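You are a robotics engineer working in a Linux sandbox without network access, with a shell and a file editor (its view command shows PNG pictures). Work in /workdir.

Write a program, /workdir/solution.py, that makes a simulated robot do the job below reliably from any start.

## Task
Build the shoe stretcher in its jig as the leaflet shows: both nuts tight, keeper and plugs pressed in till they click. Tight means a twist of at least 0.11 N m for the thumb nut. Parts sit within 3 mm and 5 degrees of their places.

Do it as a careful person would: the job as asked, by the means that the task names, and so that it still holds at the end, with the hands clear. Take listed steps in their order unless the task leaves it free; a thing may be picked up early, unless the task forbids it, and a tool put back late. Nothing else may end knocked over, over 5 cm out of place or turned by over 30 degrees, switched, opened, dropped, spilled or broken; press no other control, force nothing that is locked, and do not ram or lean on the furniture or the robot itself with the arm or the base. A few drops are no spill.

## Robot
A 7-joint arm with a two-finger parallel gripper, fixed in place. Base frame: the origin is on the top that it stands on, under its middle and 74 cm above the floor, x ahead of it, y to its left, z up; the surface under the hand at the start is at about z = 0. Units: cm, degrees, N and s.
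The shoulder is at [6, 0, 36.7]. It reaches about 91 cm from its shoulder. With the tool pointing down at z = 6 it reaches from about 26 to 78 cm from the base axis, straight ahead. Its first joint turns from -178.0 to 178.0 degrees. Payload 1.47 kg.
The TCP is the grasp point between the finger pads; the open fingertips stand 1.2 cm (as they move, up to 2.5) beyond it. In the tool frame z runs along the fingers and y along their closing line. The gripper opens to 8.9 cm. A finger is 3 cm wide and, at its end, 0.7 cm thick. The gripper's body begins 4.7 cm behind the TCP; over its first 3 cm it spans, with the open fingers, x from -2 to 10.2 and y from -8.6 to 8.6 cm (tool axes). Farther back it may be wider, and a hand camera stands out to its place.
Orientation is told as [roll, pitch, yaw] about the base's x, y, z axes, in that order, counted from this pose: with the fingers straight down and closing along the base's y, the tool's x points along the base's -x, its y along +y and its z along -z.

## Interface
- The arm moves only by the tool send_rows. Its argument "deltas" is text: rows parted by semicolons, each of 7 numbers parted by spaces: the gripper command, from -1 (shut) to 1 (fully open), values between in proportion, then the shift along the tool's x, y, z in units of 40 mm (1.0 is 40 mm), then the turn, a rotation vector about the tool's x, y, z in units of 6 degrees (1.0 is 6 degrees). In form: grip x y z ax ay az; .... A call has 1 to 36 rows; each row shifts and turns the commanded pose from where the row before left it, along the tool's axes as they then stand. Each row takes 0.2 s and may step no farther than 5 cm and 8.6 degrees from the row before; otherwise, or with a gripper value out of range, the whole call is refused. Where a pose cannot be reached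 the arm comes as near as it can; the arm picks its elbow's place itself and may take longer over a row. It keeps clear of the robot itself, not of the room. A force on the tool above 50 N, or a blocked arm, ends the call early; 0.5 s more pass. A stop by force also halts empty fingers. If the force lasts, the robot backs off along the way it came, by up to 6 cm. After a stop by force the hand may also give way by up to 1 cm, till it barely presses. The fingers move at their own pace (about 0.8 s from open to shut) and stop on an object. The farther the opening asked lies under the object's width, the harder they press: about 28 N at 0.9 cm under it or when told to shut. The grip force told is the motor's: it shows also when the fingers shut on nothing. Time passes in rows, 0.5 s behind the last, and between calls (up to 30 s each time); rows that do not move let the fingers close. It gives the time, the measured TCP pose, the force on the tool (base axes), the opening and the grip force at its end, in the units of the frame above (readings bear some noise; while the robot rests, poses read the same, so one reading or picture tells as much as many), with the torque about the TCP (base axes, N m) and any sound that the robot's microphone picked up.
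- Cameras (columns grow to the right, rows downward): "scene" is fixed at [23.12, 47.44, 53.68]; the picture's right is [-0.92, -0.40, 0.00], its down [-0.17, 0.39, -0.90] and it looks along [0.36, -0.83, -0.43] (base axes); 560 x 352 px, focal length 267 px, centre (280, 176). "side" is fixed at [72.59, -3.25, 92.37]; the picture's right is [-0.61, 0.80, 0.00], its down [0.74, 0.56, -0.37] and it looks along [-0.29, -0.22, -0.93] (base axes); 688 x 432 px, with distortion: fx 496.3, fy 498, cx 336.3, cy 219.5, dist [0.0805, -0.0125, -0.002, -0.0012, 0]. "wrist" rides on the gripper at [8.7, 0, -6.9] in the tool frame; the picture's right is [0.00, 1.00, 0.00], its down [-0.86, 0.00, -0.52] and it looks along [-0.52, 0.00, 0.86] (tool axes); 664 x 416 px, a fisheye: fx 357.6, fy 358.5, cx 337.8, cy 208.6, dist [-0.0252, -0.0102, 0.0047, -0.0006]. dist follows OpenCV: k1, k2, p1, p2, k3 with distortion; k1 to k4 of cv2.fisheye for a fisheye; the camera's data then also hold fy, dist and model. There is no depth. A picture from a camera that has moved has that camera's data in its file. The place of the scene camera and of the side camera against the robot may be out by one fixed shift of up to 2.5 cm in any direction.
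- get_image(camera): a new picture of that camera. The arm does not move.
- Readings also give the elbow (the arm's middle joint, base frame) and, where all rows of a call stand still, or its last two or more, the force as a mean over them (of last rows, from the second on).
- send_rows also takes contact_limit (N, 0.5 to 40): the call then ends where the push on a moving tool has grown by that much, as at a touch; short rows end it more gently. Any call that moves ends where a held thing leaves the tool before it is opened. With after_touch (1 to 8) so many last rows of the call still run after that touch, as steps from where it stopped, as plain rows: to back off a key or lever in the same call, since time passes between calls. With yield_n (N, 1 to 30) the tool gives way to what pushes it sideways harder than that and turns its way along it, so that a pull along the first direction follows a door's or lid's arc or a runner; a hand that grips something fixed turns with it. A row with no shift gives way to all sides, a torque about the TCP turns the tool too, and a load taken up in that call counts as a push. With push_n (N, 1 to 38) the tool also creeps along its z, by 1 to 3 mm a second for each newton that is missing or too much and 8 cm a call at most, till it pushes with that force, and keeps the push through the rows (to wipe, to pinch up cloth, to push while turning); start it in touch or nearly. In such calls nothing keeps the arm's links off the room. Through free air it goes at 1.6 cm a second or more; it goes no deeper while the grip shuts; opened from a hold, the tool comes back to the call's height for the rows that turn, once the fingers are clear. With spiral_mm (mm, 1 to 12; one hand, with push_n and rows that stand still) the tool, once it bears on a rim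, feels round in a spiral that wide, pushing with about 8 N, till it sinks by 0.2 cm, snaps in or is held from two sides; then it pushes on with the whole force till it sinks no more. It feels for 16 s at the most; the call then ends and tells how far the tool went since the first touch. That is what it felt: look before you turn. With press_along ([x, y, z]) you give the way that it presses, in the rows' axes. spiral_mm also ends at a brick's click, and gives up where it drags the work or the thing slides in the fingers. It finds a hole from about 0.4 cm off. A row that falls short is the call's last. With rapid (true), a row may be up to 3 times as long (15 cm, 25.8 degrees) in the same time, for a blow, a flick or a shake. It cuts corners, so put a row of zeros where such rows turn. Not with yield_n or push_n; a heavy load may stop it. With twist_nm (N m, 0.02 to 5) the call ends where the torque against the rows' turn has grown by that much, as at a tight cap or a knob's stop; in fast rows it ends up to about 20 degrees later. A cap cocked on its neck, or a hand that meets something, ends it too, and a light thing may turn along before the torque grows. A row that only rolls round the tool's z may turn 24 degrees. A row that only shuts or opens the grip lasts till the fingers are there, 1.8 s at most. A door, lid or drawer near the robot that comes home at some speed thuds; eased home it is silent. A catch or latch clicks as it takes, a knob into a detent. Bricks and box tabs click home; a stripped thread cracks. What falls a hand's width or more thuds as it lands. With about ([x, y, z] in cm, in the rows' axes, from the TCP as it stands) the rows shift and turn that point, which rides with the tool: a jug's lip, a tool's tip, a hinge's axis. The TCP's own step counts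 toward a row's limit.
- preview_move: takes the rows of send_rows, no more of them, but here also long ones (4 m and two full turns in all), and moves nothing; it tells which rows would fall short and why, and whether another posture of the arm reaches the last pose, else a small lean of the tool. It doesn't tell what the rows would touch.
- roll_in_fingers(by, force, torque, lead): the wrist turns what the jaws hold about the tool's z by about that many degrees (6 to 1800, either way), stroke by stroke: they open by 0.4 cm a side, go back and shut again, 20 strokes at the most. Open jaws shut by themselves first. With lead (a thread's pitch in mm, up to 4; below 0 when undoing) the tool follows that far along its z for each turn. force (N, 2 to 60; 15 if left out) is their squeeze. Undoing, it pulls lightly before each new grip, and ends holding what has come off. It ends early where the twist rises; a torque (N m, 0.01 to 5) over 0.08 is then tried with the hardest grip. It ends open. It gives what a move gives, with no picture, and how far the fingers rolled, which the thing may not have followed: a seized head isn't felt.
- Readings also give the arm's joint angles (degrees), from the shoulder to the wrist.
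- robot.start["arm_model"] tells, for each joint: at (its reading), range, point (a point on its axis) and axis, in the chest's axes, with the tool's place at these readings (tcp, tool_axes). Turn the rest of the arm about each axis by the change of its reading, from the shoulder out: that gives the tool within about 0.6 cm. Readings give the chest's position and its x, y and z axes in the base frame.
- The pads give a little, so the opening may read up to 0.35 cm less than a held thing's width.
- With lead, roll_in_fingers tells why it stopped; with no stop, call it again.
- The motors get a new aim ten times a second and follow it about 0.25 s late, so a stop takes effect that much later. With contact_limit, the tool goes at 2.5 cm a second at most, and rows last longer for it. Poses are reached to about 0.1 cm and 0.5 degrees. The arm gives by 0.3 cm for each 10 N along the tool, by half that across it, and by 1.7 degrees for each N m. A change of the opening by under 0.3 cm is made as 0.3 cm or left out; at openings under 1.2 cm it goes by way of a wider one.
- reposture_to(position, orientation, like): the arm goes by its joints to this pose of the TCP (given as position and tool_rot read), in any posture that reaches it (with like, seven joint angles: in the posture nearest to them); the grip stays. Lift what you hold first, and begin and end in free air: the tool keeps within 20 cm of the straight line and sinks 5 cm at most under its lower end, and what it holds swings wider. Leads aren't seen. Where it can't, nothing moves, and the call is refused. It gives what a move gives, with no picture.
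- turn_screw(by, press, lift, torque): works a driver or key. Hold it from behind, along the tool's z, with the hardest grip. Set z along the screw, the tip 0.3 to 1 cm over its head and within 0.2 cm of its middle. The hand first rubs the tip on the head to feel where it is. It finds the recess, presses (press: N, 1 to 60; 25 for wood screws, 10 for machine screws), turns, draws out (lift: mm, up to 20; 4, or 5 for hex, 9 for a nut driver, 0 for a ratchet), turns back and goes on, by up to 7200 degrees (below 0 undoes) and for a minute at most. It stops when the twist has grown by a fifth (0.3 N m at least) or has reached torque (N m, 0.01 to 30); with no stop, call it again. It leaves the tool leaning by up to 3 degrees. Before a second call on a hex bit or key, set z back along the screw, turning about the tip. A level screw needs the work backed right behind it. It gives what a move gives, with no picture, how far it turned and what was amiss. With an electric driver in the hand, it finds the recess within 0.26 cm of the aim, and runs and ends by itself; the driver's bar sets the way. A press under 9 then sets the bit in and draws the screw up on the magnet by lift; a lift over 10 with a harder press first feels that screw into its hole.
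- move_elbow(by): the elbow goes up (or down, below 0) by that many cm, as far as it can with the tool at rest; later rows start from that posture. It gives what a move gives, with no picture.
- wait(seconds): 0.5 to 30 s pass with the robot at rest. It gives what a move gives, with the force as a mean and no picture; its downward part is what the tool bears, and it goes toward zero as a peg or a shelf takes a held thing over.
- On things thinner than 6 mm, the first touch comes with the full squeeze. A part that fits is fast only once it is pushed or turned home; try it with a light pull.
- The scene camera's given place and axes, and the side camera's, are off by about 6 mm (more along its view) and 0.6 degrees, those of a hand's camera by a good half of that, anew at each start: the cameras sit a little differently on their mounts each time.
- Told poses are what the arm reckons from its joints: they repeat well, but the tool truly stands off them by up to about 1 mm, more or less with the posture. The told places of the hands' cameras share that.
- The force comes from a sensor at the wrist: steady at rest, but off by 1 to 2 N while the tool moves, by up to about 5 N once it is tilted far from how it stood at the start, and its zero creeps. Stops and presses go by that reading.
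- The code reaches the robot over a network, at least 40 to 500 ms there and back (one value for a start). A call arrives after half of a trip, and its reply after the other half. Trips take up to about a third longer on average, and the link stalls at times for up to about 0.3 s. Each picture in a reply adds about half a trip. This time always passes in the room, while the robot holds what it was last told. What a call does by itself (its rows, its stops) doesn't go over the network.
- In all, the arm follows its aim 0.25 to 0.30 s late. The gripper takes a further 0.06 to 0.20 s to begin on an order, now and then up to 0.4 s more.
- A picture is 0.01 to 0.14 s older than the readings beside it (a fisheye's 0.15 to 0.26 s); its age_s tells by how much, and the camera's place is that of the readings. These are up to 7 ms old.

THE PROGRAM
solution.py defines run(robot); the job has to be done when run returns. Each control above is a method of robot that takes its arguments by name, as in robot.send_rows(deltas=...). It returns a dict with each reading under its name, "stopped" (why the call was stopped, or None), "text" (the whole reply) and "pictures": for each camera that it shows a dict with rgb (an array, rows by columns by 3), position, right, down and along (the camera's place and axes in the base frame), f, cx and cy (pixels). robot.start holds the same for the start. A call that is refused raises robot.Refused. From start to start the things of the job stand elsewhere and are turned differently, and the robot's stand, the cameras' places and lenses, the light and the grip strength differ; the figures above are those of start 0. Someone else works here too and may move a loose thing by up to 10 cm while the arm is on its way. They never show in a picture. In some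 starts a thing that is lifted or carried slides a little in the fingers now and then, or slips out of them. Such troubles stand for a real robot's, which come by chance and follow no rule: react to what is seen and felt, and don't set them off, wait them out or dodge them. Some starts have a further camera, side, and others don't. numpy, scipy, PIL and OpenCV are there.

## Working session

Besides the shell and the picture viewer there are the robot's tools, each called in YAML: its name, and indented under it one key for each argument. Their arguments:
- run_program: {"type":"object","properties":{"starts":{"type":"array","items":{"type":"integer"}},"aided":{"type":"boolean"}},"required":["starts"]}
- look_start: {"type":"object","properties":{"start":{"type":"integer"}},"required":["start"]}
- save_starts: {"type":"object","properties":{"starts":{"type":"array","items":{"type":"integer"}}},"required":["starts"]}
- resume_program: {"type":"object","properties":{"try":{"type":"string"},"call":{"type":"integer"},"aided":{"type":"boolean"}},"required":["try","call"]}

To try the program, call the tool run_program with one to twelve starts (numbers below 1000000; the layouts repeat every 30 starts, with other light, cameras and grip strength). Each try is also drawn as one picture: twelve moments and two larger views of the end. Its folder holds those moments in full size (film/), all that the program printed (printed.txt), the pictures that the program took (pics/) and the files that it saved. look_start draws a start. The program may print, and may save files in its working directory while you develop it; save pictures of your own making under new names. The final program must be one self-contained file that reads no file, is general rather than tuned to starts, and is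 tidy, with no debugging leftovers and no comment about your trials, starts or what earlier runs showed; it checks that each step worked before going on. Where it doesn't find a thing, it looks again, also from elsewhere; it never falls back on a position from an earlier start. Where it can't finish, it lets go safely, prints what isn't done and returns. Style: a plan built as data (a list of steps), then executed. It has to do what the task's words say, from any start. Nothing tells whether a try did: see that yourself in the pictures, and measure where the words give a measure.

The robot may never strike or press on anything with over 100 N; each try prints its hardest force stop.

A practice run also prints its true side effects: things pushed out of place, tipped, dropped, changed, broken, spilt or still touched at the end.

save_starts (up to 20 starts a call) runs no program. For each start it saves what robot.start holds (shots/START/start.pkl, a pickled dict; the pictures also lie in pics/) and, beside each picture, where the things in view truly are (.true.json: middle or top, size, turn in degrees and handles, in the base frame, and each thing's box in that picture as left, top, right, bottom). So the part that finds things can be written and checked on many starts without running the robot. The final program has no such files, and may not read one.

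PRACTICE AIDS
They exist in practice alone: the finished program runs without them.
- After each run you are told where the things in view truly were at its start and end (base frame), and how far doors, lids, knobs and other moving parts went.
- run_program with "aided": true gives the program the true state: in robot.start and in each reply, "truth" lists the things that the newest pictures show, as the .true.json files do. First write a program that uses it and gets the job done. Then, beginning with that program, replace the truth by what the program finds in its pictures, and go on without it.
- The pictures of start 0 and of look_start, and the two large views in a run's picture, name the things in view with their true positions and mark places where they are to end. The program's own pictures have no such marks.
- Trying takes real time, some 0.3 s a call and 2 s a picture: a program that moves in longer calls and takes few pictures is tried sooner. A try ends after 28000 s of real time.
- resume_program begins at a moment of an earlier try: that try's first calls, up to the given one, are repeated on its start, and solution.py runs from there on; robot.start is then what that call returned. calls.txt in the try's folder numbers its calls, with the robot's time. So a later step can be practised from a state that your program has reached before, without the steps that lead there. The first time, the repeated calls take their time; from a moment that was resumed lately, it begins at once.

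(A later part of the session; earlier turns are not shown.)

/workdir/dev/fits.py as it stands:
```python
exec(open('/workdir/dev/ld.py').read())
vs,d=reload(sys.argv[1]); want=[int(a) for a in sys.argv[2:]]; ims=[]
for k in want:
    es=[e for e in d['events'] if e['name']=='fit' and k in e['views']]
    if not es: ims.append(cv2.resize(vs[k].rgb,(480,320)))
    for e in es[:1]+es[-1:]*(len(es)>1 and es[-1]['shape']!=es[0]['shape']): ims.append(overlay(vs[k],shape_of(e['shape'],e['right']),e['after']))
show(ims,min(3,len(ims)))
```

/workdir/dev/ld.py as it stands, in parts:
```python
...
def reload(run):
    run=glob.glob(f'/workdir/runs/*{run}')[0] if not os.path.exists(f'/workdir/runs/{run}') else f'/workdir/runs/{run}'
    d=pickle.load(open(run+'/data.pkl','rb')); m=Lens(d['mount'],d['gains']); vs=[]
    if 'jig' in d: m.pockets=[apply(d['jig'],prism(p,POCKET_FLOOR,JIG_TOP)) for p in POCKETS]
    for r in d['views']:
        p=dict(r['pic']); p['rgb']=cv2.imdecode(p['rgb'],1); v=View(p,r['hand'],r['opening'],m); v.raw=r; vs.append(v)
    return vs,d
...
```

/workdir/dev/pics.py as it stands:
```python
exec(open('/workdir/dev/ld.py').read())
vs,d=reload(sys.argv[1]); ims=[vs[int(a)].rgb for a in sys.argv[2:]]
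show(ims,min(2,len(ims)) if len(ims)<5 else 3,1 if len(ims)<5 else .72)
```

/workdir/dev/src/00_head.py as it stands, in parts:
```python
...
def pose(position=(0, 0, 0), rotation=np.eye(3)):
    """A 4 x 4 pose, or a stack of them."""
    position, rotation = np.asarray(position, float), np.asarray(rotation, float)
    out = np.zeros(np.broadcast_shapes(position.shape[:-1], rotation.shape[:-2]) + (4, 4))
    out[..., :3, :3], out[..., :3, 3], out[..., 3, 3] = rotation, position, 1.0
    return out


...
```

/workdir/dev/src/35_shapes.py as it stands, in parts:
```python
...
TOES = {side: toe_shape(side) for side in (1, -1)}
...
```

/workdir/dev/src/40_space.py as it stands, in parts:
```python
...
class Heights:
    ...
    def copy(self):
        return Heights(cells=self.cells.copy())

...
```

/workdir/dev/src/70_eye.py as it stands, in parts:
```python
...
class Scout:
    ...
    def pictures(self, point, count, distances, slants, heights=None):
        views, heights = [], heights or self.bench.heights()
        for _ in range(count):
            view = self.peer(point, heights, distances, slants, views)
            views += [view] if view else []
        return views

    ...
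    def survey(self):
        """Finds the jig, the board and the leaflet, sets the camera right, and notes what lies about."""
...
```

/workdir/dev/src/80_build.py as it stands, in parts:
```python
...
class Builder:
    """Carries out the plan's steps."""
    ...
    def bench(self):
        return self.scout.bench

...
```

run_program:
  starts: [1,4]
  aided: true

```text
start 1: the program ran to its end; ended at 84 s after 37 calls; force stops 0; side effects: none; picture: runs/012_start1/film.png
truly, at the start (base frame, cm): toe half middle [10.6, 37.9, 2.2], turned 87.0 degrees; toe half middle [0.5, 34.8, 2.2], turned 85.0 degrees; heel block middle [51.6, 6.3, 2.3], turned -107.0 degrees; spreader spindle middle [32.3, 36.5, 3.0], turned 0.0 degrees; toe link middle [49.0, 40.0, 1.9], turned 0.0 degrees; brass keeper middle [66.4, 27.5, 0.9], turned -19.0 degrees; thumb nut middle [35.7, 14.9, 0.5], turned -46.0 degrees; bunion plug middle [34.1, 22.2, 2.2], turned 140.0 degrees; bunion plug middle [18.1, 42.0, 1.0], turned 44.0 degrees; thumb nut middle [61.8, 18.4, 0.5], turned -162.0 degrees; bunion plug middle [44.5, 47.0, 1.0], turned 102.0 degrees; bunion plug middle [60.0, 47.4, 1.0], turned -73.0 degrees; parts board middle [40.3, 39.7, 1.3], turned 0.0 degrees
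truly, at the end (base frame, cm): toe half middle [10.6, 37.9, 2.2], turned 87.0 degrees; toe half middle [4.1, 26.3, 2.2], turned 84.0 degrees; heel block middle [51.6, 6.3, 2.3], turned -107.0 degrees; spreader spindle middle [32.3, 36.5, 3.0], turned 0.0 degrees; toe link middle [49.0, 40.0, 1.9], turned 0.0 degrees; brass keeper middle [66.4, 27.5, 0.9], turned -19.0 degrees; thumb nut middle [35.7, 14.9, 0.5], turned -46.0 degrees; bunion plug middle [57.9, 16.2, 1.0], turned -34.0 degrees; bunion plug middle [18.1, 42.0, 1.0], turned 44.0 degrees; thumb nut middle [61.8, 18.4, 0.5], turned -162.0 degrees; bunion plug middle [44.5, 47.0, 1.0], turned 102.0 degrees; bunion plug middle [60.0, 47.4, 1.0], turned -73.0 degrees; leaflet middle [33.4, 59.8, 13.3], turned 0.0 degrees; parts board middle [40.3, 39.7, 1.3], turned 0.0 degrees; shine caddy middle [-39.0, 28.5, 1.6], turned 0.0 degrees
CRASH <run_path>.Trouble: the toe half is no longer where it was

start 4: the program ran to its end; ended at 286 s after 135 calls; force stops 0; side effects: none; picture: runs/012_start4/film.png
truly, at the start (base frame, cm): toe half middle [6.3, 36.7, 2.2], turned 84.0 degrees; toe half middle [-3.3, 29.5, 2.2], turned 64.0 degrees; heel block middle [58.9, 21.0, 2.3], turned -105.0 degrees; spreader spindle middle [36.6, 16.9, 2.3], turned -126.0 degrees; toe link middle [45.8, 39.3, 1.9], turned 3.0 degrees; brass keeper middle [31.1, 38.0, 1.7], turned -18.0 degrees; thumb nut middle [57.2, 27.0, 0.5], turned 173.0 degrees; bunion plug middle [41.0, 43.0, 1.8], turned 152.0 degrees; bunion plug middle [48.5, 26.7, 1.0], turned 130.0 degrees; thumb nut middle [42.1, 39.0, 1.3], turned 148.0 degrees; bunion plug middle [35.3, 33.7, 1.8], turned -14.0 degrees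; bunion plug middle [24.8, 38.0, 1.8], turned 19.0 degrees; sanding sleeve middle [67.8, 27.5, 2.5], turned 0.0 degrees; parts board middle [37.0, 38.6, 1.3], turned 3.0 degrees; brass spacer middle [66.0, 36.5, 0.7], turned 0.0 degrees; rubber drum middle [76.5, 25.5, 2.5], turned 0.0 degrees
truly, at the end (base frame, cm): toe half middle [35.8, 21.8, 3.4], turned 0.0 degrees; toe half middle [35.8, 27.2, 3.4], turned 0.0 degrees; heel block middle [16.2, 24.6, 3.5], turned 0.0 degrees; spreader spindle middle [19.4, 24.6, 4.6], turned 0.0 degrees; toe link middle [45.8, 39.3, 1.9], turned 3.0 degrees; brass keeper middle [30.1, 39.4, 1.5], turned -36.0 degrees; thumb nut middle [57.2, 27.0, 0.5], turned 173.0 degrees; bunion plug middle [41.0, 43.0, 1.8], turned 152.0 degrees; bunion plug middle [48.5, 26.7, 1.0], turned 130.0 degrees; thumb nut middle [42.1, 39.0, 1.3], turned 148.0 degrees; bunion plug middle [35.3, 33.7, 1.8], turned -14.0 degrees; bunion plug middle [24.8, 38.0, 1.8], turned 19.0 degrees; parts board middle [37.0, 38.6, 1.3], turned 3.0 degrees; leaflet middle [35.3, 59.2, 13.3], turned 0.0 degrees; brass spacer middle [66.0, 36.5, 0.7], turned 0.0 degrees; sanding sleeve middle [67.8, 27.5, 2.5], turned 0.0 degrees
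CRASH <run_path>.Trouble: stopped on the way: stopped in row 4: the held thing left the tool; the commanded pose is now the measured one
```

```bash
cd /workdir; sed -n '/^< survey/,/^Traceback/p;/> do/,/^Traceback/p' runs/012_start4/log.txt | grep -v '^ *view\|w8.8' | cut -c1-200 | uniq
```

```text
> do  left toe half [call 13, t 28]
  > inspect  <spindle [ 7.57 -7.62  2.3 ] y-126.2 t5.1 s0.74> [call 13, t 28]
  < inspect (v6, v7) <spindle [ 7.57 -7.6   2.27] y-126.2 t4.7 s0.67> TRUE spreader spindle d[-0.04 -0.01 -0.03] dyaw -0.1 tilt 5
  > put_aside  <spindle [ 7.57 -7.6   2.27] y-126.2 t4.7 s0.67> [call 17, t 46]
    < choose_grasp <grasp c0.08 w0.8 open 2.2/2.2 lean 5/10 q[ 23.  21.  -0. 155. -17.   9. -14.]>
    > take  <spindle [ 7.57 -7.6   2.27] y-126.2 t4.7 s0.67>  [call 17, t 46]
      #18 send_rows {} z 15.97 F[-0.2, 0.2, -0.6] M[-0.02, -0.03, 0.0] w2.20  
      fit spindle (v8) moved [ 0.    0.03 -0.  ] [ 0.01 -0.01  0.09] agreed 0.85 -> [ 7.57 -7.57  2.26] y-126.1 t4.7
      #22 send_rows {'contact_limit': 6} z 3.45 F[-0.2, -0.3, -0.3] M[0.04, -0.02, 0.01] w2.20  
      #23 send_rows {} z 3.45 F[-0.8, -0.5, 0.9] M[0.2, -0.18, 0.03] w1.01  
    #26 send_rows {'contact_limit': 4} z 3.01 F[-0.2, -0.6, -2.2] M[0.05, 0.05, -0.02] w1.01 stopped in row 7: TOUCH {'stopped in row 7': "the force on the tool changed by as much as was asked; the co
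    #27 send_rows {} z 3.01 F[0.1, -0.5, 0.0] M[0.08, 0.02, -0.02] w2.20  
  > inspect  <toe half [-32.35   4.99  -0.01] y63.8 t0.5 s5.54> [call 28, t 69]
  < inspect (v9, v10) <toe half [-32.32   4.96  -0.  ] y64.3 t0.0 s6.13> TRUE toe half d[-0.05 -0.12 -0.05] dyaw 0.4 tilt 0
  < choose_grasp <grasp c4.93 w3.6 open 5.0/5.0 lean 30/30 q[  97.   30.    0.  134.   23.   44. -168.]>
  > take  <toe half [-32.32   4.96  -0.  ] y64.3 t0.0 s6.13>  [call 33, t 81]
    #34 send_rows {} z 11.77 F[-0.3, 0.3, -0.7] M[-0.05, -0.01, 0.0] w5.00  
    fit toe half (v11) moved [-0.    0.07  0.  ] [-0.01  0.    0.17] agreed 0.97 -> [-32.33   5.03  -0.  ] y64.5 t0.0
    #38 send_rows {'contact_limit': 6} z 3.61 F[-0.3, 0.0, 0.3] M[0.02, -0.05, 0.02] w5.00  
    #39 send_rows {} z 3.60 F[-0.5, 0.1, 0.2] M[0.02, -0.09, 0.03] w3.56  
  > bring  left toe half <toe half [-32.33   5.03  -0.  ] y64.5 t0.0 s6.13>   [call 40, t 92]
    fit toe half (v12) moved [-0.08 -0.01 -0.  ] [ 0.02 -0.36  0.01] agreed 0.95 -> [6.68 2.76 3.19] y0.1 t0.2
    jig moved [-0.03  0.  ] -0.01
  > lay  left toe half   [call 44, t 101]
    #45 send_rows {'contact_limit': 4} z 4.80 F[-0.8, -0.1, 0.0] M[-0.01, -0.19, -0.01] w3.56 stopped in row 5: TOUCH {'stopped in row 5': "the force on the tool changed by as much as was asked; the c
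    #46 send_rows {} z 4.80 F[-0.4, 0.4, -0.9] M[-0.05, 0.03, 0.02] w5.04  
  > check  left toe half [call 47, t 105]
    fit toe half (v13, v14) moved [0.07 0.04 0.03] [ 0.19 -0.04 -0.01] agreed 0.88 -> [6.82 2.74 1.24] y-0.0 t0.2
    fit toe half (v13, v14) moved [0. 0. 0.] [0.11 0.   0.  ] agreed 0.89 -> [6.82 2.75 1.24] y-0.0 t0.3
  < check 0.89
> do  right toe half [call 52, t 114]
  > inspect  <toe half [-22.72  12.15  -0.06] y83.7 t0.4 s6.31> [call 52, t 114]
  < inspect (v15, v16) <toe half [-22.68  12.16  -0.  ] y83.7 t0.0 s5.82> TRUE toe half d[-0.04 -0.1  -0.05] dyaw -0.2 tilt 0
  < choose_grasp <grasp c2.62 w3.6 open 5.0/4.1 lean 10/10 q[ 89.  28.   0. 136.   2.  26.   3.]>
  > take  <toe half [-22.68  12.16  -0.  ] y83.7 t0.0 s5.82>  [call 56, t 123]
    #57 send_rows {} z 11.79 F[-0.2, -0.1, -0.3] M[0.02, -0.03, 0.0] w5.04  
    fit toe half (v17) moved [0.01 0.01 0.  ] [-0.02  0.    0.17] agreed 0.68 -> [-22.67  12.18   0.  ] y83.9 t0.0
    #61 send_rows {'contact_limit': 6} z 3.52 F[0.2, -0.2, -0.3] M[0.03, 0.03, -0.01] w5.04  
    #62 send_rows {} z 3.53 F[0.2, -0.6, 0.6] M[-0.03, 0.07, 0.0] w3.56  
  > bring  right toe half <toe half [-22.67  12.18   0.  ] y83.9 t0.0 s5.82>   [call 63, t 137]
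    fit toe half (v18) moved [-0.05 -0.01  0.08] [-0.01 -0.33  0.08] agreed 0.62 -> [ 6.65 -2.87  3.16] y-0.2 t0.2
    jig moved [-0.03 -0.01] 0.02
  > lay  right toe half   [call 67, t 145]
    #68 send_rows {'contact_limit': 4} z 4.78 F[0.2, -0.2, 0.0] M[0.02, 0.18, 0.03] w3.60 stopped in row 5: TOUCH {'stopped in row 5': "the force on the tool changed by as much as was asked; the comma
    #69 send_rows {} z 4.75 F[0.4, -0.2, -1.0] M[0.04, 0.1, 0.0] w4.03  
  > check  right toe half [call 70, t 150]
    fit toe half (v19, v20) moved [ 0.02 -0.01  0.07] [-0.36  0.19  0.2 ] agreed 0.82 -> [6.87 2.74 1.3 ] y0.2 t0.2
    fit toe half (v19, v20) moved [-0.01 -0.03  0.06] [ 0.18  0.31 -0.2 ] agreed 0.80 -> [ 6.73 -2.73  1.26] y-0.2 t0.4
    fit toe half (v19, v20) moved [0. 0. 0.] [ 0.05 -0.    0.  ] agreed 0.79 -> [ 6.73 -2.73  1.26] y-0.2 t0.4
  < check 0.79
> do  heel block [call 75, t 158]
  > inspect  <heel block [29.93 -3.49 -0.04] y-104.8 t0.0 s6.22> [call 75, t 158]
    notice_small - <thumb nut [27.79  2.48  0.37] y-176.0 t90.1 s0.56>
    notice_small + <thumb nut [28.7   2.62  0.32] y1.1 t90.3 s0.70>  TRUE thumb nut d[-0.08  0.08 -0.19] dyaw -171.7 tilt 0
  < inspect (v21, v22) <heel block [29.95 -3.53 -0.01] y-104.8 t0.0 s6.26> TRUE heel block d[-0.02 -0.02 -0.06] dyaw 0.3 tilt 0
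  < choose_grasp <grasp c1.09 w5.4 open 6.8/6.8 lean 0/0 q[ 21.  45.  -0. 104.  -0.  31. 126.]>
  > take  <heel block [29.95 -3.53 -0.01] y-104.8 t0.0 s6.26>  [call 79, t 166]
    #80 send_rows {} z 12.57 F[0.0, 0.0, -0.8] M[0.02, 0.0, 0.0] w6.84  
    fit heel block (v23) moved [ 0.07 -0.03 -0.  ] [0.   0.01 0.03] agreed 1.00 -> [30.03 -3.56 -0.01] y-104.8 t0.0
    #84 send_rows {'contact_limit': 6} z 4.05 F[-0.4, 0.0, -0.4] M[0.01, -0.05, 0.01] w6.84  
    #85 send_rows {} z 4.06 F[-0.3, 0.1, -0.2] M[0.02, -0.06, 0.0] w5.40  
  > bring  heel block <heel block [30.03 -3.56 -0.01] y-104.8 t0.0 s6.26>   [call 86, t 181]
    fit heel block (v24) moved [-0.    0.01 -0.02] [-0.04  0.01 -0.  ] agreed 1.00 -> [-12.7   -0.05   3.1 ] y-0.0 t0.3
    jig moved [ 0.06 -0.01] 0.01
  > lay  heel block   [call 90, t 189]
    #91 send_rows {'contact_limit': 4} z 5.26 F[-0.4, -0.1, -0.7] M[0.03, -0.05, 0.01] w5.40 stopped in row 5: TOUCH {'stopped in row 5': "the force on the tool changed by as much as was asked; the co
    #92 send_rows {} z 5.26 F[-0.3, -0.1, -0.3] M[0.03, -0.04, 0.01] w6.84  
  > check  heel block [call 93, t 194]
    fit toe half (v25, v26) moved [0. 0. 0.] [0. 0. 0.] agreed 0.00 -> [6.81 2.74 1.3 ] y0.2 t0.2
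    fit toe half (v25, v26) moved [-0.05  0.05 -0.05] [-0.05 -0.09 -0.3 ] agreed 0.99 -> [ 6.62 -2.67  1.22] y-0.5 t0.3
    fit heel block (v25, v26) moved [-0.04  0.05 -0.08] [0.16 0.09 0.14] agreed 1.00 -> [-12.82   0.06   1.12] y0.1 t0.2
    fit heel block (v25, v26) moved [-0.  0. -0.] [0.05 0.   0.  ] agreed 1.00 -> [-12.82   0.06   1.12] y0.1 t0.2
  < check 1.00
> do  spindle [call 98, t 205]
  > inspect  <spindle [ 11.73 -20.     1.44] y-150.0 t0.3 s0.67> [call 98, t 205]
  < inspect (v27, v28) <spindle [ 11.68 -20.02   1.45] y-150.0 t1.2 s0.70> TRUE spreader spindle d[-0.1   0.06 -0.05] dyaw 0.1 tilt 0
  < choose_grasp <grasp c0.68 w0.8 open 2.2/2.2 lean 0/1 q[  3.  22.   0. 159.  -1.  -1. 155.]>
  > take  <spindle [ 11.68 -20.02   1.45] y-150.0 t1.2 s0.70>  [call 103, t 218]
    #104 send_rows {} z 15.16 F[0.0, 0.7, -0.3] M[-0.08, 0.01, 0.01] w2.20  
    fit spindle (v29) moved [ 0.04 -0.   -0.  ] [-0.    0.    0.03] agreed 0.85 -> [ 11.73 -20.02   1.45] y-150.0 t1.2
    #109 send_rows {'contact_limit': 6} z 2.94 F[-0.3, -0.7, -0.5] M[0.11, -0.05, 0.01] w2.20  
    #110 send_rows {} z 2.95 F[-0.4, -0.2, -0.3] M[0.08, -0.05, 0.01] w0.97  
  > bring  spindle <spindle [ 11.73 -20.02   1.45] y-150.0 t1.2 s0.70>   [call 111, t 238]
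    fit spindle (v30) moved [-0.02 -0.   -0.04] [-0.02  0.05 -0.04] agreed 0.86 -> [-9.65  0.05  8.85] y0.0 t0.1
    fit toe half (v30) moved [-0.03  0.05 -0.  ] [-0.   -0.01 -0.02] agreed 0.99 -> [6.79 2.79 1.3 ] y0.1 t0.2
    fit toe half (v30) moved [ 0.05 -0.01 -0.  ] [-0.   -0.01  0.03] agreed 0.99 -> [ 6.67 -2.68  1.22] y-0.5 t0.3
    fit heel block (v30) moved [0. 0. 0.] [0. 0. 0.] agreed 0.00 -> [-12.82   0.06   1.12] y0.1 t0.2
  > lay  spindle   [call 115, t 248]
    #116 send_rows {'contact_limit': 4} z 6.74 F[0.0, 0.1, -2.1] M[0.0, -0.09, 0.0] w0.97 stopped in row 13: TOUCH {'stopped in row 13': "the force on the tool changed by as much as was asked; the com
    #117 send_rows {} z 6.78 F[-0.2, 0.0, -0.3] M[0.02, -0.03, 0.01] w2.20  
  > check  spindle [call 118, t 254]
    fit toe half (v31, v32) moved [0. 0. 0.] [-0.    0.   -0.01] agreed 0.00 -> [6.79 2.79 1.3 ] y0.1 t0.2
    fit toe half (v31, v32) moved [ 0.04 -0.01  0.01] [-0.   -0.25  0.26] agreed 0.50 -> [ 6.72 -2.69  1.23] y-0.2 t0.2
    fit heel block (v31, v32) moved [-0.02  0.03 -0.03] [0.16 0.03 0.2 ] agreed 0.98 -> [-12.84   0.1    1.09] y0.3 t0.4
    fit spindle (v31, v32) moved [-0.05  0.06  0.08] [-0.19  0.15 -0.25] agreed 0.65 -> [-9.64  0.13  4.48] y-0.2 t0.2
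  < check 0.65
> do  keeper [call 123, t 263]
  > inspect  <keeper [ 2.19 13.62  0.39] y162.4 t0.2 s0.79> [call 123, t 263]
    notice_small - <plug [6.33 9.18 0.85] y6.9 t0.3 s0.82>
    notice_small - <plug [-4.12 14.87  1.96] y-89.4 t89.8 s0.54>
    notice_small + <plug [-4.93 14.13  1.23] y-35.5 t53.1 s0.42>  TRUE bunion plug d[-0.12  0.11  0.03] dyaw -54.4 tilt 0
  < inspect (v33, v34) <keeper [ 2.07 13.47  0.72] y162.0 t0.4 s0.87> TRUE brass keeper d[-0.08 -0.08 -0.13] dyaw -179.9 tilt 0
  < choose_grasp <grasp c0.58 w1.8 open 3.2/3.2 lean 10/10 q[ 57.  35.  -0. 121.  -4.  34. -11.]>
  > take  <keeper [ 2.07 13.47  0.72] y162.0 t0.4 s0.87>  [call 127, t 272]
    #128 send_rows {} z 7.97 F[-0.6, 0.2, -0.3] M[-0.03, -0.07, 0.03] w3.24  
    fit keeper (v35) moved [ 0.05  0.   -0.01] [ 0.02 -0.    0.04] agreed 0.83 -> [ 2.12 13.48  0.71] y162.0 t0.4
    #132 send_rows {'contact_limit': 6} z 4.12 F[0.1, 0.3, -0.6] M[-0.03, 0.01, 0.01] w3.24  
    #133 send_rows {} z 4.10 F[0.2, 0.3, -0.2] M[-0.01, -0.01, 0.01] w1.80  
  > bring  keeper <keeper [ 2.12 13.48  0.71] y162.0 t0.4 s0.87>   [call 134, t 284]
    #135 send_rows {} z 11.54 F[0.0, 0.1, -0.4] M[-0.03, 0.01, -0.01] w0.00 stopped in row 4: the held thing left the tool; the commanded pose is now the measured one {'stopped in row 4': 'the held th
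    TROUBLE stopped on the way: stopped in row 4: the held thing left the tool; the commanded pose is now the measured one
  TROUBLE stopped on the way: stopped in row 4: the held thing left the tool; the commanded pose is now the measured one
Traceback (most recent call last):
```

```bash
cd /workdir/dev
cat > collect2.py <<'E'


def main(robot):
    b = Builder(robot); b.scout.survey(); truth = {}
    for r in DATA['views']:
        for t in r['truth']: truth[(t['name'], tuple(t['centre']))] = t
    todo = [t for t in truth.values() if t['name'] in ('bunion plug', 'thumb nut', 'brass keeper')]
    DATA['survey'] = len(DATA['views']); DATA['cases'] = []
    while todo:
        t = min(todo, key=lambda t: np.linalg.norm(b.hand.pose[:3, 3] - t['centre'])); todo.remove(t)
        try: views = b.scout.pictures(np.array(t['centre']) + (0.2, -0.2, 0.1), 2, (16, 19, 23, 28), (57, 48, 38, 28))
        except Trouble: views = []
        DATA['cases'].append((t, [v.index for v in views]))
    DATA['things'] = [(t.shape.name, t.shape is TOES[-1], t.pose.copy(), t.fitted, False) for t in b.bench.things]
E
./mk collect2.py
```

```text
(no output)
```

run_program:
  starts: [3,6,8,11,14,15,19,20,24,27,28]
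  aided: true

```text
start 3: the program ran to its end; ended at 131 s after 49 calls; force stops 0; side effects: none; picture: runs/013_start3/film.png
truly, at the start (base frame, cm): toe half middle [69.7, -37.2, 2.2], turned -88.0 degrees; toe half middle [80.0, -24.2, 2.2], turned -81.0 degrees; heel block middle [28.1, -11.9, 2.3], turned -111.0 degrees; spreader spindle middle [40.9, -32.3, 2.4], turned 90.0 degrees; toe link middle [30.6, -40.9, 1.9], turned -180.0 degrees; brass keeper middle [26.2, -21.4, 0.9], turned -176.0 degrees; thumb nut middle [35.2, -46.1, 1.3], turned -103.0 degrees; bunion plug middle [52.6, -33.1, 1.0], turned -84.0 degrees; bunion plug middle [64.9, -35.8, 1.0], turned 174.0 degrees; thumb nut middle [26.0, -39.2, 1.3], turned -62.0 degrees; bunion plug middle [43.4, -46.6, 2.1], turned -9.0 degrees; bunion plug middle [12.2, -43.0, 1.0], turned 33.0 degrees; leaflet middle [45.3, -58.9, 13.3], turned 180.0 degrees; parts board middle [39.4, -40.6, 1.3], turned -180.0 degrees; brass spacer middle [9.0, -36.5, 0.7], turned 180.0 degrees; sanding sleeve middle [7.2, -27.5, 2.5], turned -180.0 degrees
truly, at the end (base frame, cm): toe half middle [69.7, -37.2, 2.2], turned -88.0 degrees; toe half middle [80.0, -24.2, 2.2], turned -81.0 degrees; heel block middle [28.1, -11.9, 2.3], turned -111.0 degrees; spreader spindle middle [40.9, -32.3, 2.4], turned 90.0 degrees; toe link middle [30.6, -40.9, 1.9], turned -180.0 degrees; brass keeper middle [26.2, -21.4, 0.9], turned -176.0 degrees; thumb nut middle [35.2, -46.1, 1.3], turned -103.0 degrees; bunion plug middle [52.6, -33.1, 1.0], turned -84.0 degrees; bunion plug middle [64.9, -35.8, 1.0], turned 174.0 degrees; thumb nut middle [26.0, -39.2, 1.3], turned -62.0 degrees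; bunion plug middle [43.4, -46.6, 2.1], turned -9.0 degrees; bunion plug middle [12.2, -43.0, 1.0], turned 33.0 degrees; sanding sleeve middle [7.2, -27.5, 2.5], turned -180.0 degrees; parts board middle [39.4, -40.6, 1.3], turned -180.0 degrees; brass spacer middle [9.0, -36.5, 0.7], turned 180.0 degrees; knurled nut middle [2.0, -35.5, 0.7], turned 180.0 degrees

start 6: the program ran to its end; ended at 150 s after 49 calls; force stops 0; side effects: none; picture: runs/013_start6/film.png
truly, at the start (base frame, cm): toe half middle [73.1, 29.7, 2.2], turned -46.0 degrees; toe half middle [68.9, 46.9, 2.2], turned -30.0 degrees; heel block middle [34.4, 5.0, 2.3], turned -29.0 degrees; spreader spindle middle [58.3, 15.5, 3.0], turned -135.0 degrees; toe link middle [49.0, 1.2, 1.9], turned -135.0 degrees; brass keeper middle [32.8, -3.3, 0.9], turned -31.0 degrees; thumb nut middle [30.6, 17.7, 0.5], turned -102.0 degrees; bunion plug middle [71.5, 17.4, 2.1], turned -135.0 degrees; bunion plug middle [53.1, -3.1, 1.8], turned -97.0 degrees; thumb nut middle [37.0, -16.5, 0.5], turned -12.0 degrees; bunion plug middle [63.9, 16.0, 1.8], turned -71.0 degrees; bunion plug middle [41.0, -14.4, 1.0], turned -123.0 degrees; brass spacer middle [32.2, -12.4, 0.7], turned -135.0 degrees; knurled nut middle [32.9, -20.9, 0.7], turned -135.0 degrees; sanding sleeve middle [24.5, -7.3, 2.5], turned -135.0 degrees; knurled nut middle [26.5, -16.6, 0.7], turned -135.0 degrees
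truly, at the end (base frame, cm): toe half middle [73.1, 29.7, 2.2], turned -46.0 degrees; toe half middle [68.9, 46.9, 2.2], turned -30.0 degrees; heel block middle [34.4, 5.0, 2.3], turned -29.0 degrees; spreader spindle middle [58.3, 15.5, 3.0], turned -135.0 degrees; toe link middle [49.0, 1.2, 1.9], turned -135.0 degrees; brass keeper middle [32.8, -3.3, 0.9], turned -31.0 degrees; thumb nut middle [30.6, 17.7, 0.5], turned -102.0 degrees; bunion plug middle [71.5, 17.4, 2.1], turned -135.0 degrees; bunion plug middle [53.1, -3.1, 1.8], turned -97.0 degrees; thumb nut middle [37.0, -16.5, 0.5], turned -12.0 degrees; bunion plug middle [63.9, 16.0, 1.8], turned -71.0 degrees; bunion plug middle [41.0, -14.4, 1.0], turned -123.0 degrees; sanding sleeve middle [24.5, -7.3, 2.5], turned -135.0 degrees; parts board middle [55.0, 7.6, 1.3], turned -135.0 degrees; brass spacer middle [32.2, -12.4, 0.7], turned -135.0 degrees; rubber drum middle [17.0, -12.0, 2.5], turned -135.0 degrees

start 8: the program ran to its end; ended at 106 s after 42 calls; force stops 0; side effects: none; picture: runs/013_start8/film.png
truly, at the start (base frame, cm): toe half middle [29.7, 1.8, 2.2], turned 1.0 degrees; toe half middle [32.1, 18.7, 2.2], turned -63.0 degrees; heel block middle [7.6, -49.1, 2.3], turned 164.0 degrees; spreader spindle middle [11.1, -26.6, 2.0], turned -4.0 degrees; toe link middle [35.0, -34.0, 1.9], turned -90.0 degrees; brass keeper middle [37.1, -28.8, 1.7], turned 119.0 degrees; thumb nut middle [30.1, -50.8, 0.5], turned 15.0 degrees; bunion plug middle [27.1, -26.9, 1.0], turned 88.0 degrees; bunion plug middle [42.7, -19.2, 0.8], turned -166.0 degrees; thumb nut middle [18.2, -40.4, 0.5], turned -49.0 degrees; bunion plug middle [32.9, -1.0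, 1.0], turned 69.0 degrees; bunion plug middle [26.9, -32.9, 0.9], turned 87.0 degrees; leaflet middle [54.1, -16.1, 13.3], turned -93.0 degrees; parts board middle [34.8, -25.2, 1.3], turned -90.0 degrees
truly, at the end (base frame, cm): toe half middle [29.7, 1.8, 2.2], turned 1.0 degrees; toe half middle [32.1, 18.7, 2.2], turned -63.0 degrees; heel block middle [7.6, -49.1, 2.3], turned 164.0 degrees; spreader spindle middle [11.1, -26.6, 2.0], turned -4.0 degrees; toe link middle [35.0, -34.0, 1.9], turned -90.0 degrees; brass keeper middle [37.1, -28.8, 1.7], turned 119.0 degrees; thumb nut middle [30.1, -50.8, 0.5], turned 15.0 degrees; bunion plug middle [27.1, -26.9, 1.0], turned 88.0 degrees; bunion plug middle [42.7, -19.2, 0.8], turned -166.0 degrees; thumb nut middle [18.2, -40.4, 0.5], turned -49.0 degrees; bunion plug middle [32.9, -1.0, 1.0], turned 69.0 degrees; bunion plug middle [26.9, -32.9, 0.9], turned 87.0 degrees; brass spacer middle [31.5, -56.0, 0.7], turned -90.0 degrees; sanding sleeve middle [22.5, -57.8, 2.5], turned -90.0 degrees; knurled nut middle [30.5, -63.0, 0.7], turned -90.0 degrees; knurled nut middle [38.0, -61.5, 0.7], turned -90.0 degrees

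start 11: the program ran to its end; ended at 112 s after 44 calls; force stops 0; side effects: none; picture: runs/013_start11/film.png
truly, at the start (base frame, cm): toe half middle [24.6, 8.1, 2.2], turned 51.0 degrees; toe half middle [18.8, 17.2, 2.2], turned 38.0 degrees; heel block middle [48.5, -33.6, 2.3], turned -138.0 degrees; spreader spindle middle [41.6, -4.1, 3.0], turned -45.0 degrees; toe link middle [55.9, -13.4, 1.9], turned -45.0 degrees; brass keeper middle [54.9, -4.8, 1.3], turned -46.0 degrees; thumb nut middle [38.3, -7.8, 0.5], turned -131.0 degrees; bunion plug middle [36.3, 9.1, 1.8], turned -170.0 degrees; bunion plug middle [69.9, -11.8, 1.0], turned 44.0 degrees; thumb nut middle [51.5, -26.0, 0.5], turned 133.0 degrees; bunion plug middle [47.1, 1.7, 2.1], turned -45.0 degrees; bunion plug middle [38.4, -19.6, 2.2], turned 170.0 degrees; parts board middle [49.5, -7.4, 1.3], turned -45.0 degrees; leaflet middle [58.2, 11.6, 13.3], turned -45.0 degrees; brass spacer middle [68.9, -31.5, 0.7], turned -45.0 degrees; sanding sleeve middle [63.9, -39.1, 2.5], turned -45.0 degrees
truly, at the end (base frame, cm): toe half middle [24.6, 8.1, 2.2], turned 51.0 degrees; toe half middle [18.8, 17.2, 2.2], turned 38.0 degrees; heel block middle [48.5, -33.6, 2.3], turned -138.0 degrees; spreader spindle middle [41.6, -4.1, 3.0], turned -45.0 degrees; toe link middle [55.9, -13.4, 1.9], turned -45.0 degrees; brass keeper middle [54.9, -4.8, 1.3], turned -46.0 degrees; thumb nut middle [38.3, -7.8, 0.5], turned -131.0 degrees; bunion plug middle [36.3, 9.1, 1.8], turned -170.0 degrees; bunion plug middle [69.9, -11.8, 1.0], turned 44.0 degrees; thumb nut middle [51.5, -26.0, 0.5], turned 133.0 degrees; bunion plug middle [47.1, 1.7, 2.1], turned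 -45.0 degrees; bunion plug middle [38.4, -19.6, 2.2], turned 170.0 degrees; parts board middle [49.5, -7.4, 1.3], turned -45.0 degrees; leaflet middle [58.2, 11.6, 13.3], turned -45.0 degrees; brass spacer middle [68.9, -31.5, 0.7], turned -45.0 degrees; sanding sleeve middle [63.9, -39.1, 2.5], turned -45.0 degrees

start 14: the program ran to its end; ended at 123 s after 45 calls; force stops 0; side effects: none; picture: runs/013_start14/film.png
truly, at the start (base frame, cm): toe half middle [22.4, 65.2, 2.2], turned 0.0 degrees; toe half middle [23.2, 71.3, 2.2], turned 5.0 degrees; heel block middle [16.9, 18.2, 2.3], turned 20.0 degrees; spreader spindle middle [26.2, 46.0, 2.7], turned -10.0 degrees; toe link middle [40.0, 31.0, 1.9], turned -90.0 degrees; brass keeper middle [27.0, 21.1, 0.9], turned -73.0 degrees; thumb nut middle [23.4, 25.8, 0.5], turned 120.0 degrees; bunion plug middle [45.1, 69.3, 1.0], turned -47.0 degrees; bunion plug middle [44.5, 53.1, 2.1], turned -90.0 degrees; thumb nut middle [42.3, 38.9, 1.3], turned 176.0 degrees; bunion plug middle [46.0, 16.8, 1.0], turned -3.0 degrees; bunion plug middle [38.0, 59.4, 1.8], turned -47.0 degrees; brass spacer middle [29.4, 17.1, 0.7], turned -64.0 degrees; parts board middle [39.7, 39.7, 1.3], turned -90.0 degrees
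truly, at the end (base frame, cm): toe half middle [22.4, 65.2, 2.2], turned 0.0 degrees; toe half middle [23.2, 71.3, 2.2], turned 5.0 degrees; heel block middle [16.9, 18.2, 2.3], turned 20.0 degrees; spreader spindle middle [26.2, 46.0, 2.7], turned -10.0 degrees; toe link middle [40.0, 31.0, 1.9], turned -90.0 degrees; brass keeper middle [27.0, 21.1, 0.9], turned -73.0 degrees; thumb nut middle [23.4, 25.8, 0.5], turned 120.0 degrees; bunion plug middle [45.1, 69.3, 1.0], turned -47.0 degrees; bunion plug middle [44.5, 53.1, 2.1], turned -90.0 degrees; thumb nut middle [42.3, 38.9, 1.3], turned 176.0 degrees; bunion plug middle [46.0, 16.8, 1.0], turned -3.0 degrees; bunion plug middle [38.0, 59.4, 1.8], turned -47.0 degrees; leaflet middle [58.4, 45.4, 13.3], turned -92.0 degrees; parts board middle [39.7, 39.7, 1.3], turned -90.0 degrees

start 15: the program ran to its end; ended at 130 s after 46 calls; force stops 0; side effects: none; picture: runs/013_start15/film.png
truly, at the start (base frame, cm): toe half middle [6.3, 27.4, 2.2], turned 88.0 degrees; toe half middle [-1.4, 37.1, 2.2], turned 96.0 degrees; heel block middle [53.0, 17.4, 2.3], turned -95.0 degrees; spreader spindle middle [27.3, 36.5, 3.0], turned 0.0 degrees; toe link middle [44.0, 40.0, 1.9], turned 0.0 degrees; brass keeper middle [50.9, 42.3, 1.7], turned -49.0 degrees; thumb nut middle [45.6, 33.7, 1.3], turned 155.0 degrees; bunion plug middle [22.3, 31.9, 1.1], turned 167.0 degrees; bunion plug middle [36.1, 25.7, 2.2], turned 8.0 degrees; thumb nut middle [61.4, 42.6, 0.5], turned -93.0 degrees; bunion plug middle [13.7, 38.4, 1.8], turned 33.0 degrees; bunion plug middle [60.5, 30.7, 1.0], turned -167.0 degrees; leaflet middle [24.4, 58.9, 13.3], turned 3.0 degrees; parts board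 middle [35.3, 39.7, 1.3], turned 0.0 degrees
truly, at the end (base frame, cm): toe half middle [6.3, 27.4, 2.2], turned 88.0 degrees; toe half middle [-1.4, 37.1, 2.2], turned 96.0 degrees; heel block middle [53.0, 17.4, 2.3], turned -95.0 degrees; spreader spindle middle [27.3, 36.5, 3.0], turned 0.0 degrees; toe link middle [44.0, 40.0, 1.9], turned 0.0 degrees; brass keeper middle [50.9, 42.3, 1.7], turned -49.0 degrees; thumb nut middle [45.6, 33.7, 1.3], turned 155.0 degrees; bunion plug middle [22.3, 31.9, 1.1], turned 167.0 degrees; bunion plug middle [36.1, 25.7, 2.2], turned 8.0 degrees; thumb nut middle [61.4, 42.6, 0.5], turned -93.0 degrees; bunion plug middle [13.7, 38.4, 1.8], turned 33.0 degrees; bunion plug middle [60.5, 30.7, 1.0], turned -167.0 degrees; leaflet middle [24.4, 58.9, 13.3], turned 3.0 degrees; parts board middle [35.3, 39.7, 1.3], turned 0.0 degrees

start 19: the program ran to its end; ended at 111 s after 44 calls; force stops 0; side effects: none; picture: runs/013_start19/film.png
truly, at the start (base frame, cm): toe half middle [14.3, 29.6, 2.2], turned 96.0 degrees; toe half middle [5.6, 34.8, 2.2], turned 98.0 degrees; heel block middle [69.4, 48.1, 2.3], turned -137.0 degrees; spreader spindle middle [32.3, 36.5, 3.0], turned 0.0 degrees; toe link middle [49.0, 40.0, 1.9], turned 0.0 degrees; brass keeper middle [65.5, 32.8, 0.9], turned -129.0 degrees; thumb nut middle [47.9, 32.3, 0.9], turned 153.0 degrees; bunion plug middle [44.9, 43.6, 1.8], turned 110.0 degrees; bunion plug middle [53.2, 42.6, 1.8], turned 19.0 degrees; thumb nut middle [48.8, 10.9, 0.5], turned 151.0 degrees; bunion plug middle [57.1, 31.2, 1.0], turned -33.0 degrees; bunion plug middle [16.3, 44.1, 1.0], turned -162.0 degrees; leaflet middle [31.7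, 57.9, 13.3], turned 0.0 degrees; parts board middle [40.3, 39.7, 1.3], turned 0.0 degrees
truly, at the end (base frame, cm): toe half middle [14.3, 29.6, 2.2], turned 96.0 degrees; toe half middle [5.6, 34.8, 2.2], turned 98.0 degrees; heel block middle [69.4, 48.1, 2.3], turned -137.0 degrees; spreader spindle middle [32.3, 36.5, 3.0], turned 0.0 degrees; toe link middle [49.0, 40.0, 1.9], turned 0.0 degrees; brass keeper middle [65.5, 32.8, 0.9], turned -129.0 degrees; thumb nut middle [47.9, 32.3, 0.9], turned 153.0 degrees; bunion plug middle [44.9, 43.6, 1.8], turned 110.0 degrees; bunion plug middle [53.2, 42.6, 1.8], turned 19.0 degrees; thumb nut middle [48.8, 10.9, 0.5], turned 151.0 degrees; bunion plug middle [57.1, 31.2, 1.0], turned -33.0 degrees; bunion plug middle [16.3, 44.1, 1.0], turned -162.0 degrees; sanding sleeve middle [72.8, 27.5, 2.5], turned 0.0 degrees; parts board middle [40.3, 39.7, 1.3], turned 0.0 degrees; brass spacer middle [71.0, 36.5, 0.7], turned 0.0 degrees; rubber drum middle [81.5, 25.5, 2.5], turned 0.0 degrees

start 20: the program ran to its end; ended at 135 s after 43 calls; force stops 0; side effects: none; picture: runs/013_start20/film.png
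truly, at the start (base frame, cm): toe half middle [28.6, 56.8, 2.2], turned 18.0 degrees; toe half middle [31.3, 65.6, 2.2], turned -4.0 degrees; heel block middle [6.4, 26.4, 2.3], turned -178.0 degrees; spreader spindle middle [29.1, 17.3, 2.5], turned 109.0 degrees; toe link middle [39.5, 19.5, 1.9], turned -90.0 degrees; brass keeper middle [46.2, 12.5, 1.1], turned -128.0 degrees; thumb nut middle [42.4, 25.6, 1.3], turned -156.0 degrees; bunion plug middle [44.5, 64.9, 1.0], turned 80.0 degrees; bunion plug middle [37.7, 71.0, 1.0], turned 32.0 degrees; thumb nut middle [41.6, 42.1, 1.3], turned -38.0 degrees; bunion plug middle [21.2, 32.8, 2.3], turned 30.0 degrees; bunion plug middle [44.1, 57.8, 1.0], turned -82.0 degrees; parts board middle [39.2, 28.2, 1.3], turned -90.0 degrees
truly, at the end (base frame, cm): toe half middle [28.6, 56.8, 2.2], turned 18.0 degrees; toe half middle [31.3, 65.6, 2.2], turned -4.0 degrees; heel block middle [6.4, 26.4, 2.3], turned -178.0 degrees; spreader spindle middle [29.1, 17.3, 2.5], turned 109.0 degrees; toe link middle [39.5, 19.5, 1.9], turned -90.0 degrees; brass keeper middle [46.2, 12.5, 1.1], turned -128.0 degrees; thumb nut middle [42.4, 25.6, 1.3], turned -156.0 degrees; bunion plug middle [44.5, 64.9, 1.0], turned 80.0 degrees; bunion plug middle [37.7, 71.0, 1.0], turned 32.0 degrees; thumb nut middle [41.6, 42.1, 1.3], turned -38.0 degrees; bunion plug middle [21.2, 32.8, 2.3], turned 30.0 degrees; bunion plug middle [44.1, 57.8, 1.0], turned -82.0 degrees; leaflet middle [59.2, 41.9, 13.3], turned -91.0 degrees; parts board middle [39.2, 28.2, 1.3], turned -90.0 degrees

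start 24: the program ran to its end; ended at 114 s after 43 calls; force stops 0; side effects: none; picture: runs/013_start24/film.png
truly, at the start (base frame, cm): toe half middle [7.9, 33.3, 2.2], turned 92.0 degrees; toe half middle [-4.0, 27.2, 2.2], turned 102.0 degrees; heel block middle [54.2, 15.3, 2.3], turned -81.0 degrees; spreader spindle middle [40.2, 16.0, 2.1], turned 110.0 degrees; toe link middle [44.0, 40.0, 1.9], turned 0.0 degrees; brass keeper middle [60.3, 43.8, 0.9], turned 127.0 degrees; thumb nut middle [57.4, 21.2, 0.5], turned 24.0 degrees; bunion plug middle [10.2, 46.2, 1.0], turned -64.0 degrees; bunion plug middle [21.9, 44.5, 2.1], turned 0.0 degrees; thumb nut middle [20.2, 38.4, 1.3], turned -101.0 degrees; bunion plug middle [41.5, 45.8, 1.8], turned 135.0 degrees; bunion plug middle [34.9, 31.6, 0.9], turned 152.0 degrees; sanding sleeve middle [67.8, 27.5, 2.5], turned 0.0 degrees; rubber drum middle [76.5, 25.5, 2.5], turned 0.0 degrees; parts board middle [35.3, 39.7, 1.3], turned 0.0 degrees; brass spacer middle [66.0, 36.5, 0.7], turned 0.0 degrees
truly, at the end (base frame, cm): toe half middle [7.9, 33.3, 2.2], turned 92.0 degrees; toe half middle [-4.0, 27.2, 2.2], turned 102.0 degrees; heel block middle [54.2, 15.3, 2.3], turned -81.0 degrees; spreader spindle middle [40.2, 16.0, 2.1], turned 110.0 degrees; toe link middle [44.0, 40.0, 1.9], turned 0.0 degrees; brass keeper middle [60.3, 43.8, 0.9], turned 127.0 degrees; thumb nut middle [57.4, 21.2, 0.5], turned 24.0 degrees; bunion plug middle [10.2, 46.2, 1.0], turned -64.0 degrees; bunion plug middle [21.9, 44.5, 2.1], turned 0.0 degrees; thumb nut middle [20.2, 38.4, 1.3], turned -101.0 degrees; bunion plug middle [37.4, 40.1, 1.7], turned 147.0 degrees; bunion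 plug middle [34.9, 31.6, 0.9], turned 152.0 degrees; sanding sleeve middle [67.8, 27.5, 2.5], turned 0.0 degrees; brass spacer middle [66.0, 36.5, 0.7], turned 0.0 degrees; rubber drum middle [76.5, 25.5, 2.5], turned 0.0 degrees; knurled nut middle [73.0, 35.5, 0.7], turned 0.0 degrees

start 27: the program ran to its end; ended at 121 s after 47 calls; force stops 0; side effects: none; picture: runs/013_start27/film.png
truly, at the start (base frame, cm): toe half middle [68.4, 34.8, 2.2], turned -41.0 degrees; toe half middle [71.7, 45.6, 2.2], turned -62.0 degrees; heel block middle [29.9, -2.1, 2.3], turned 138.0 degrees; spreader spindle middle [59.5, 15.0, 3.0], turned -135.0 degrees; toe link middle [50.2, 0.7, 1.9], turned -135.0 degrees; brass keeper middle [25.0, 7.3, 0.9], turned -36.0 degrees; thumb nut middle [31.3, 16.5, 0.5], turned -50.0 degrees; bunion plug middle [78.6, 23.5, 0.8], turned -24.0 degrees; bunion plug middle [69.0, 13.1, 2.1], turned -135.0 degrees; thumb nut middle [62.2, 2.5, 0.9], turned 78.0 degrees; bunion plug middle [72.3, 21.5, 1.8], turned 50.0 degrees; bunion plug middle [55.4, 1.7, 1.8], turned -69.0 degrees
truly, at the end (base frame, cm): toe half middle [68.4, 34.8, 2.2], turned -41.0 degrees; toe half middle [71.7, 45.6, 2.2], turned -62.0 degrees; heel block middle [29.9, -2.1, 2.3], turned 138.0 degrees; spreader spindle middle [59.5, 15.0, 3.0], turned -135.0 degrees; toe link middle [50.2, 0.7, 1.9], turned -135.0 degrees; brass keeper middle [25.0, 7.3, 0.9], turned -36.0 degrees; thumb nut middle [31.3, 16.5, 0.5], turned -50.0 degrees; bunion plug middle [78.6, 23.5, 0.8], turned -24.0 degrees; bunion plug middle [69.0, 13.1, 2.1], turned -135.0 degrees; thumb nut middle [62.2, 2.5, 0.9], turned 78.0 degrees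; bunion plug middle [72.3, 21.5, 1.8], turned 50.0 degrees; bunion plug middle [55.4, 1.7, 1.8], turned -69.0 degrees; parts board middle [56.2, 7.1, 1.3], turned -135.0 degrees; leaflet middle [69.4, -8.5, 13.3], turned -135.0 degrees

start 28: the program ran to its end; ended at 98 s after 42 calls; force stops 0; side effects: none; picture: runs/013_start28/film.png
truly, at the start (base frame, cm): toe half middle [57.3, 28.0, 2.2], turned -35.0 degrees; toe half middle [77.1, 22.3, 2.2], turned -19.0 degrees; heel block middle [19.3, -3.3, 2.3], turned 59.0 degrees; spreader spindle middle [42.4, 7.0, 3.2], turned 150.0 degrees; toe link middle [43.1, -13.4, 1.9], turned -135.0 degrees; brass keeper middle [29.1, -17.3, 0.9], turned 173.0 degrees; thumb nut middle [37.4, -32.8, 0.5], turned 154.0 degrees; bunion plug middle [61.7, -6.4, 1.0], turned 74.0 degrees; bunion plug middle [25.8, -10.1, 1.0], turned -45.0 degrees; thumb nut middle [31.5, -21.8, 0.8], turned 140.0 degrees; bunion plug middle [59.5, 6.0, 1.8], turned -37.0 degrees; bunion plug middle [68.2, 10.8, 1.0], turned 19.0 degrees
truly, at the end (base frame, cm): toe half middle [57.3, 28.0, 2.2], turned -35.0 degrees; toe half middle [77.1, 22.3, 2.2], turned -19.0 degrees; heel block middle [19.3, -3.3, 2.3], turned 59.0 degrees; spreader spindle middle [42.4, 7.0, 3.2], turned 150.0 degrees; toe link middle [43.1, -13.4, 1.9], turned -135.0 degrees; brass keeper middle [29.1, -17.3, 0.9], turned 173.0 degrees; thumb nut middle [37.4, -32.8, 0.5], turned 154.0 degrees; bunion plug middle [61.7, -6.4, 1.0], turned 74.0 degrees; bunion plug middle [25.8, -10.1, 1.0], turned -45.0 degrees; thumb nut middle [31.5, -21.8, 0.8], turned 140.0 degrees; bunion plug middle [59.5, 6.0, 1.8], turned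 -37.0 degrees; bunion plug middle [68.2, 10.8, 1.0], turned 19.0 degrees; knurled nut middle [25.8, -35.0, 0.7], turned -135.0 degrees; brass spacer middle [25.1, -26.5, 0.7], turned -135.0 degrees; knurled nut middle [19.4, -30.8, 0.7], turned -135.0 degrees; steel flange middle [16.6, -40.0, 2.0], turned -135.0 degrees
```

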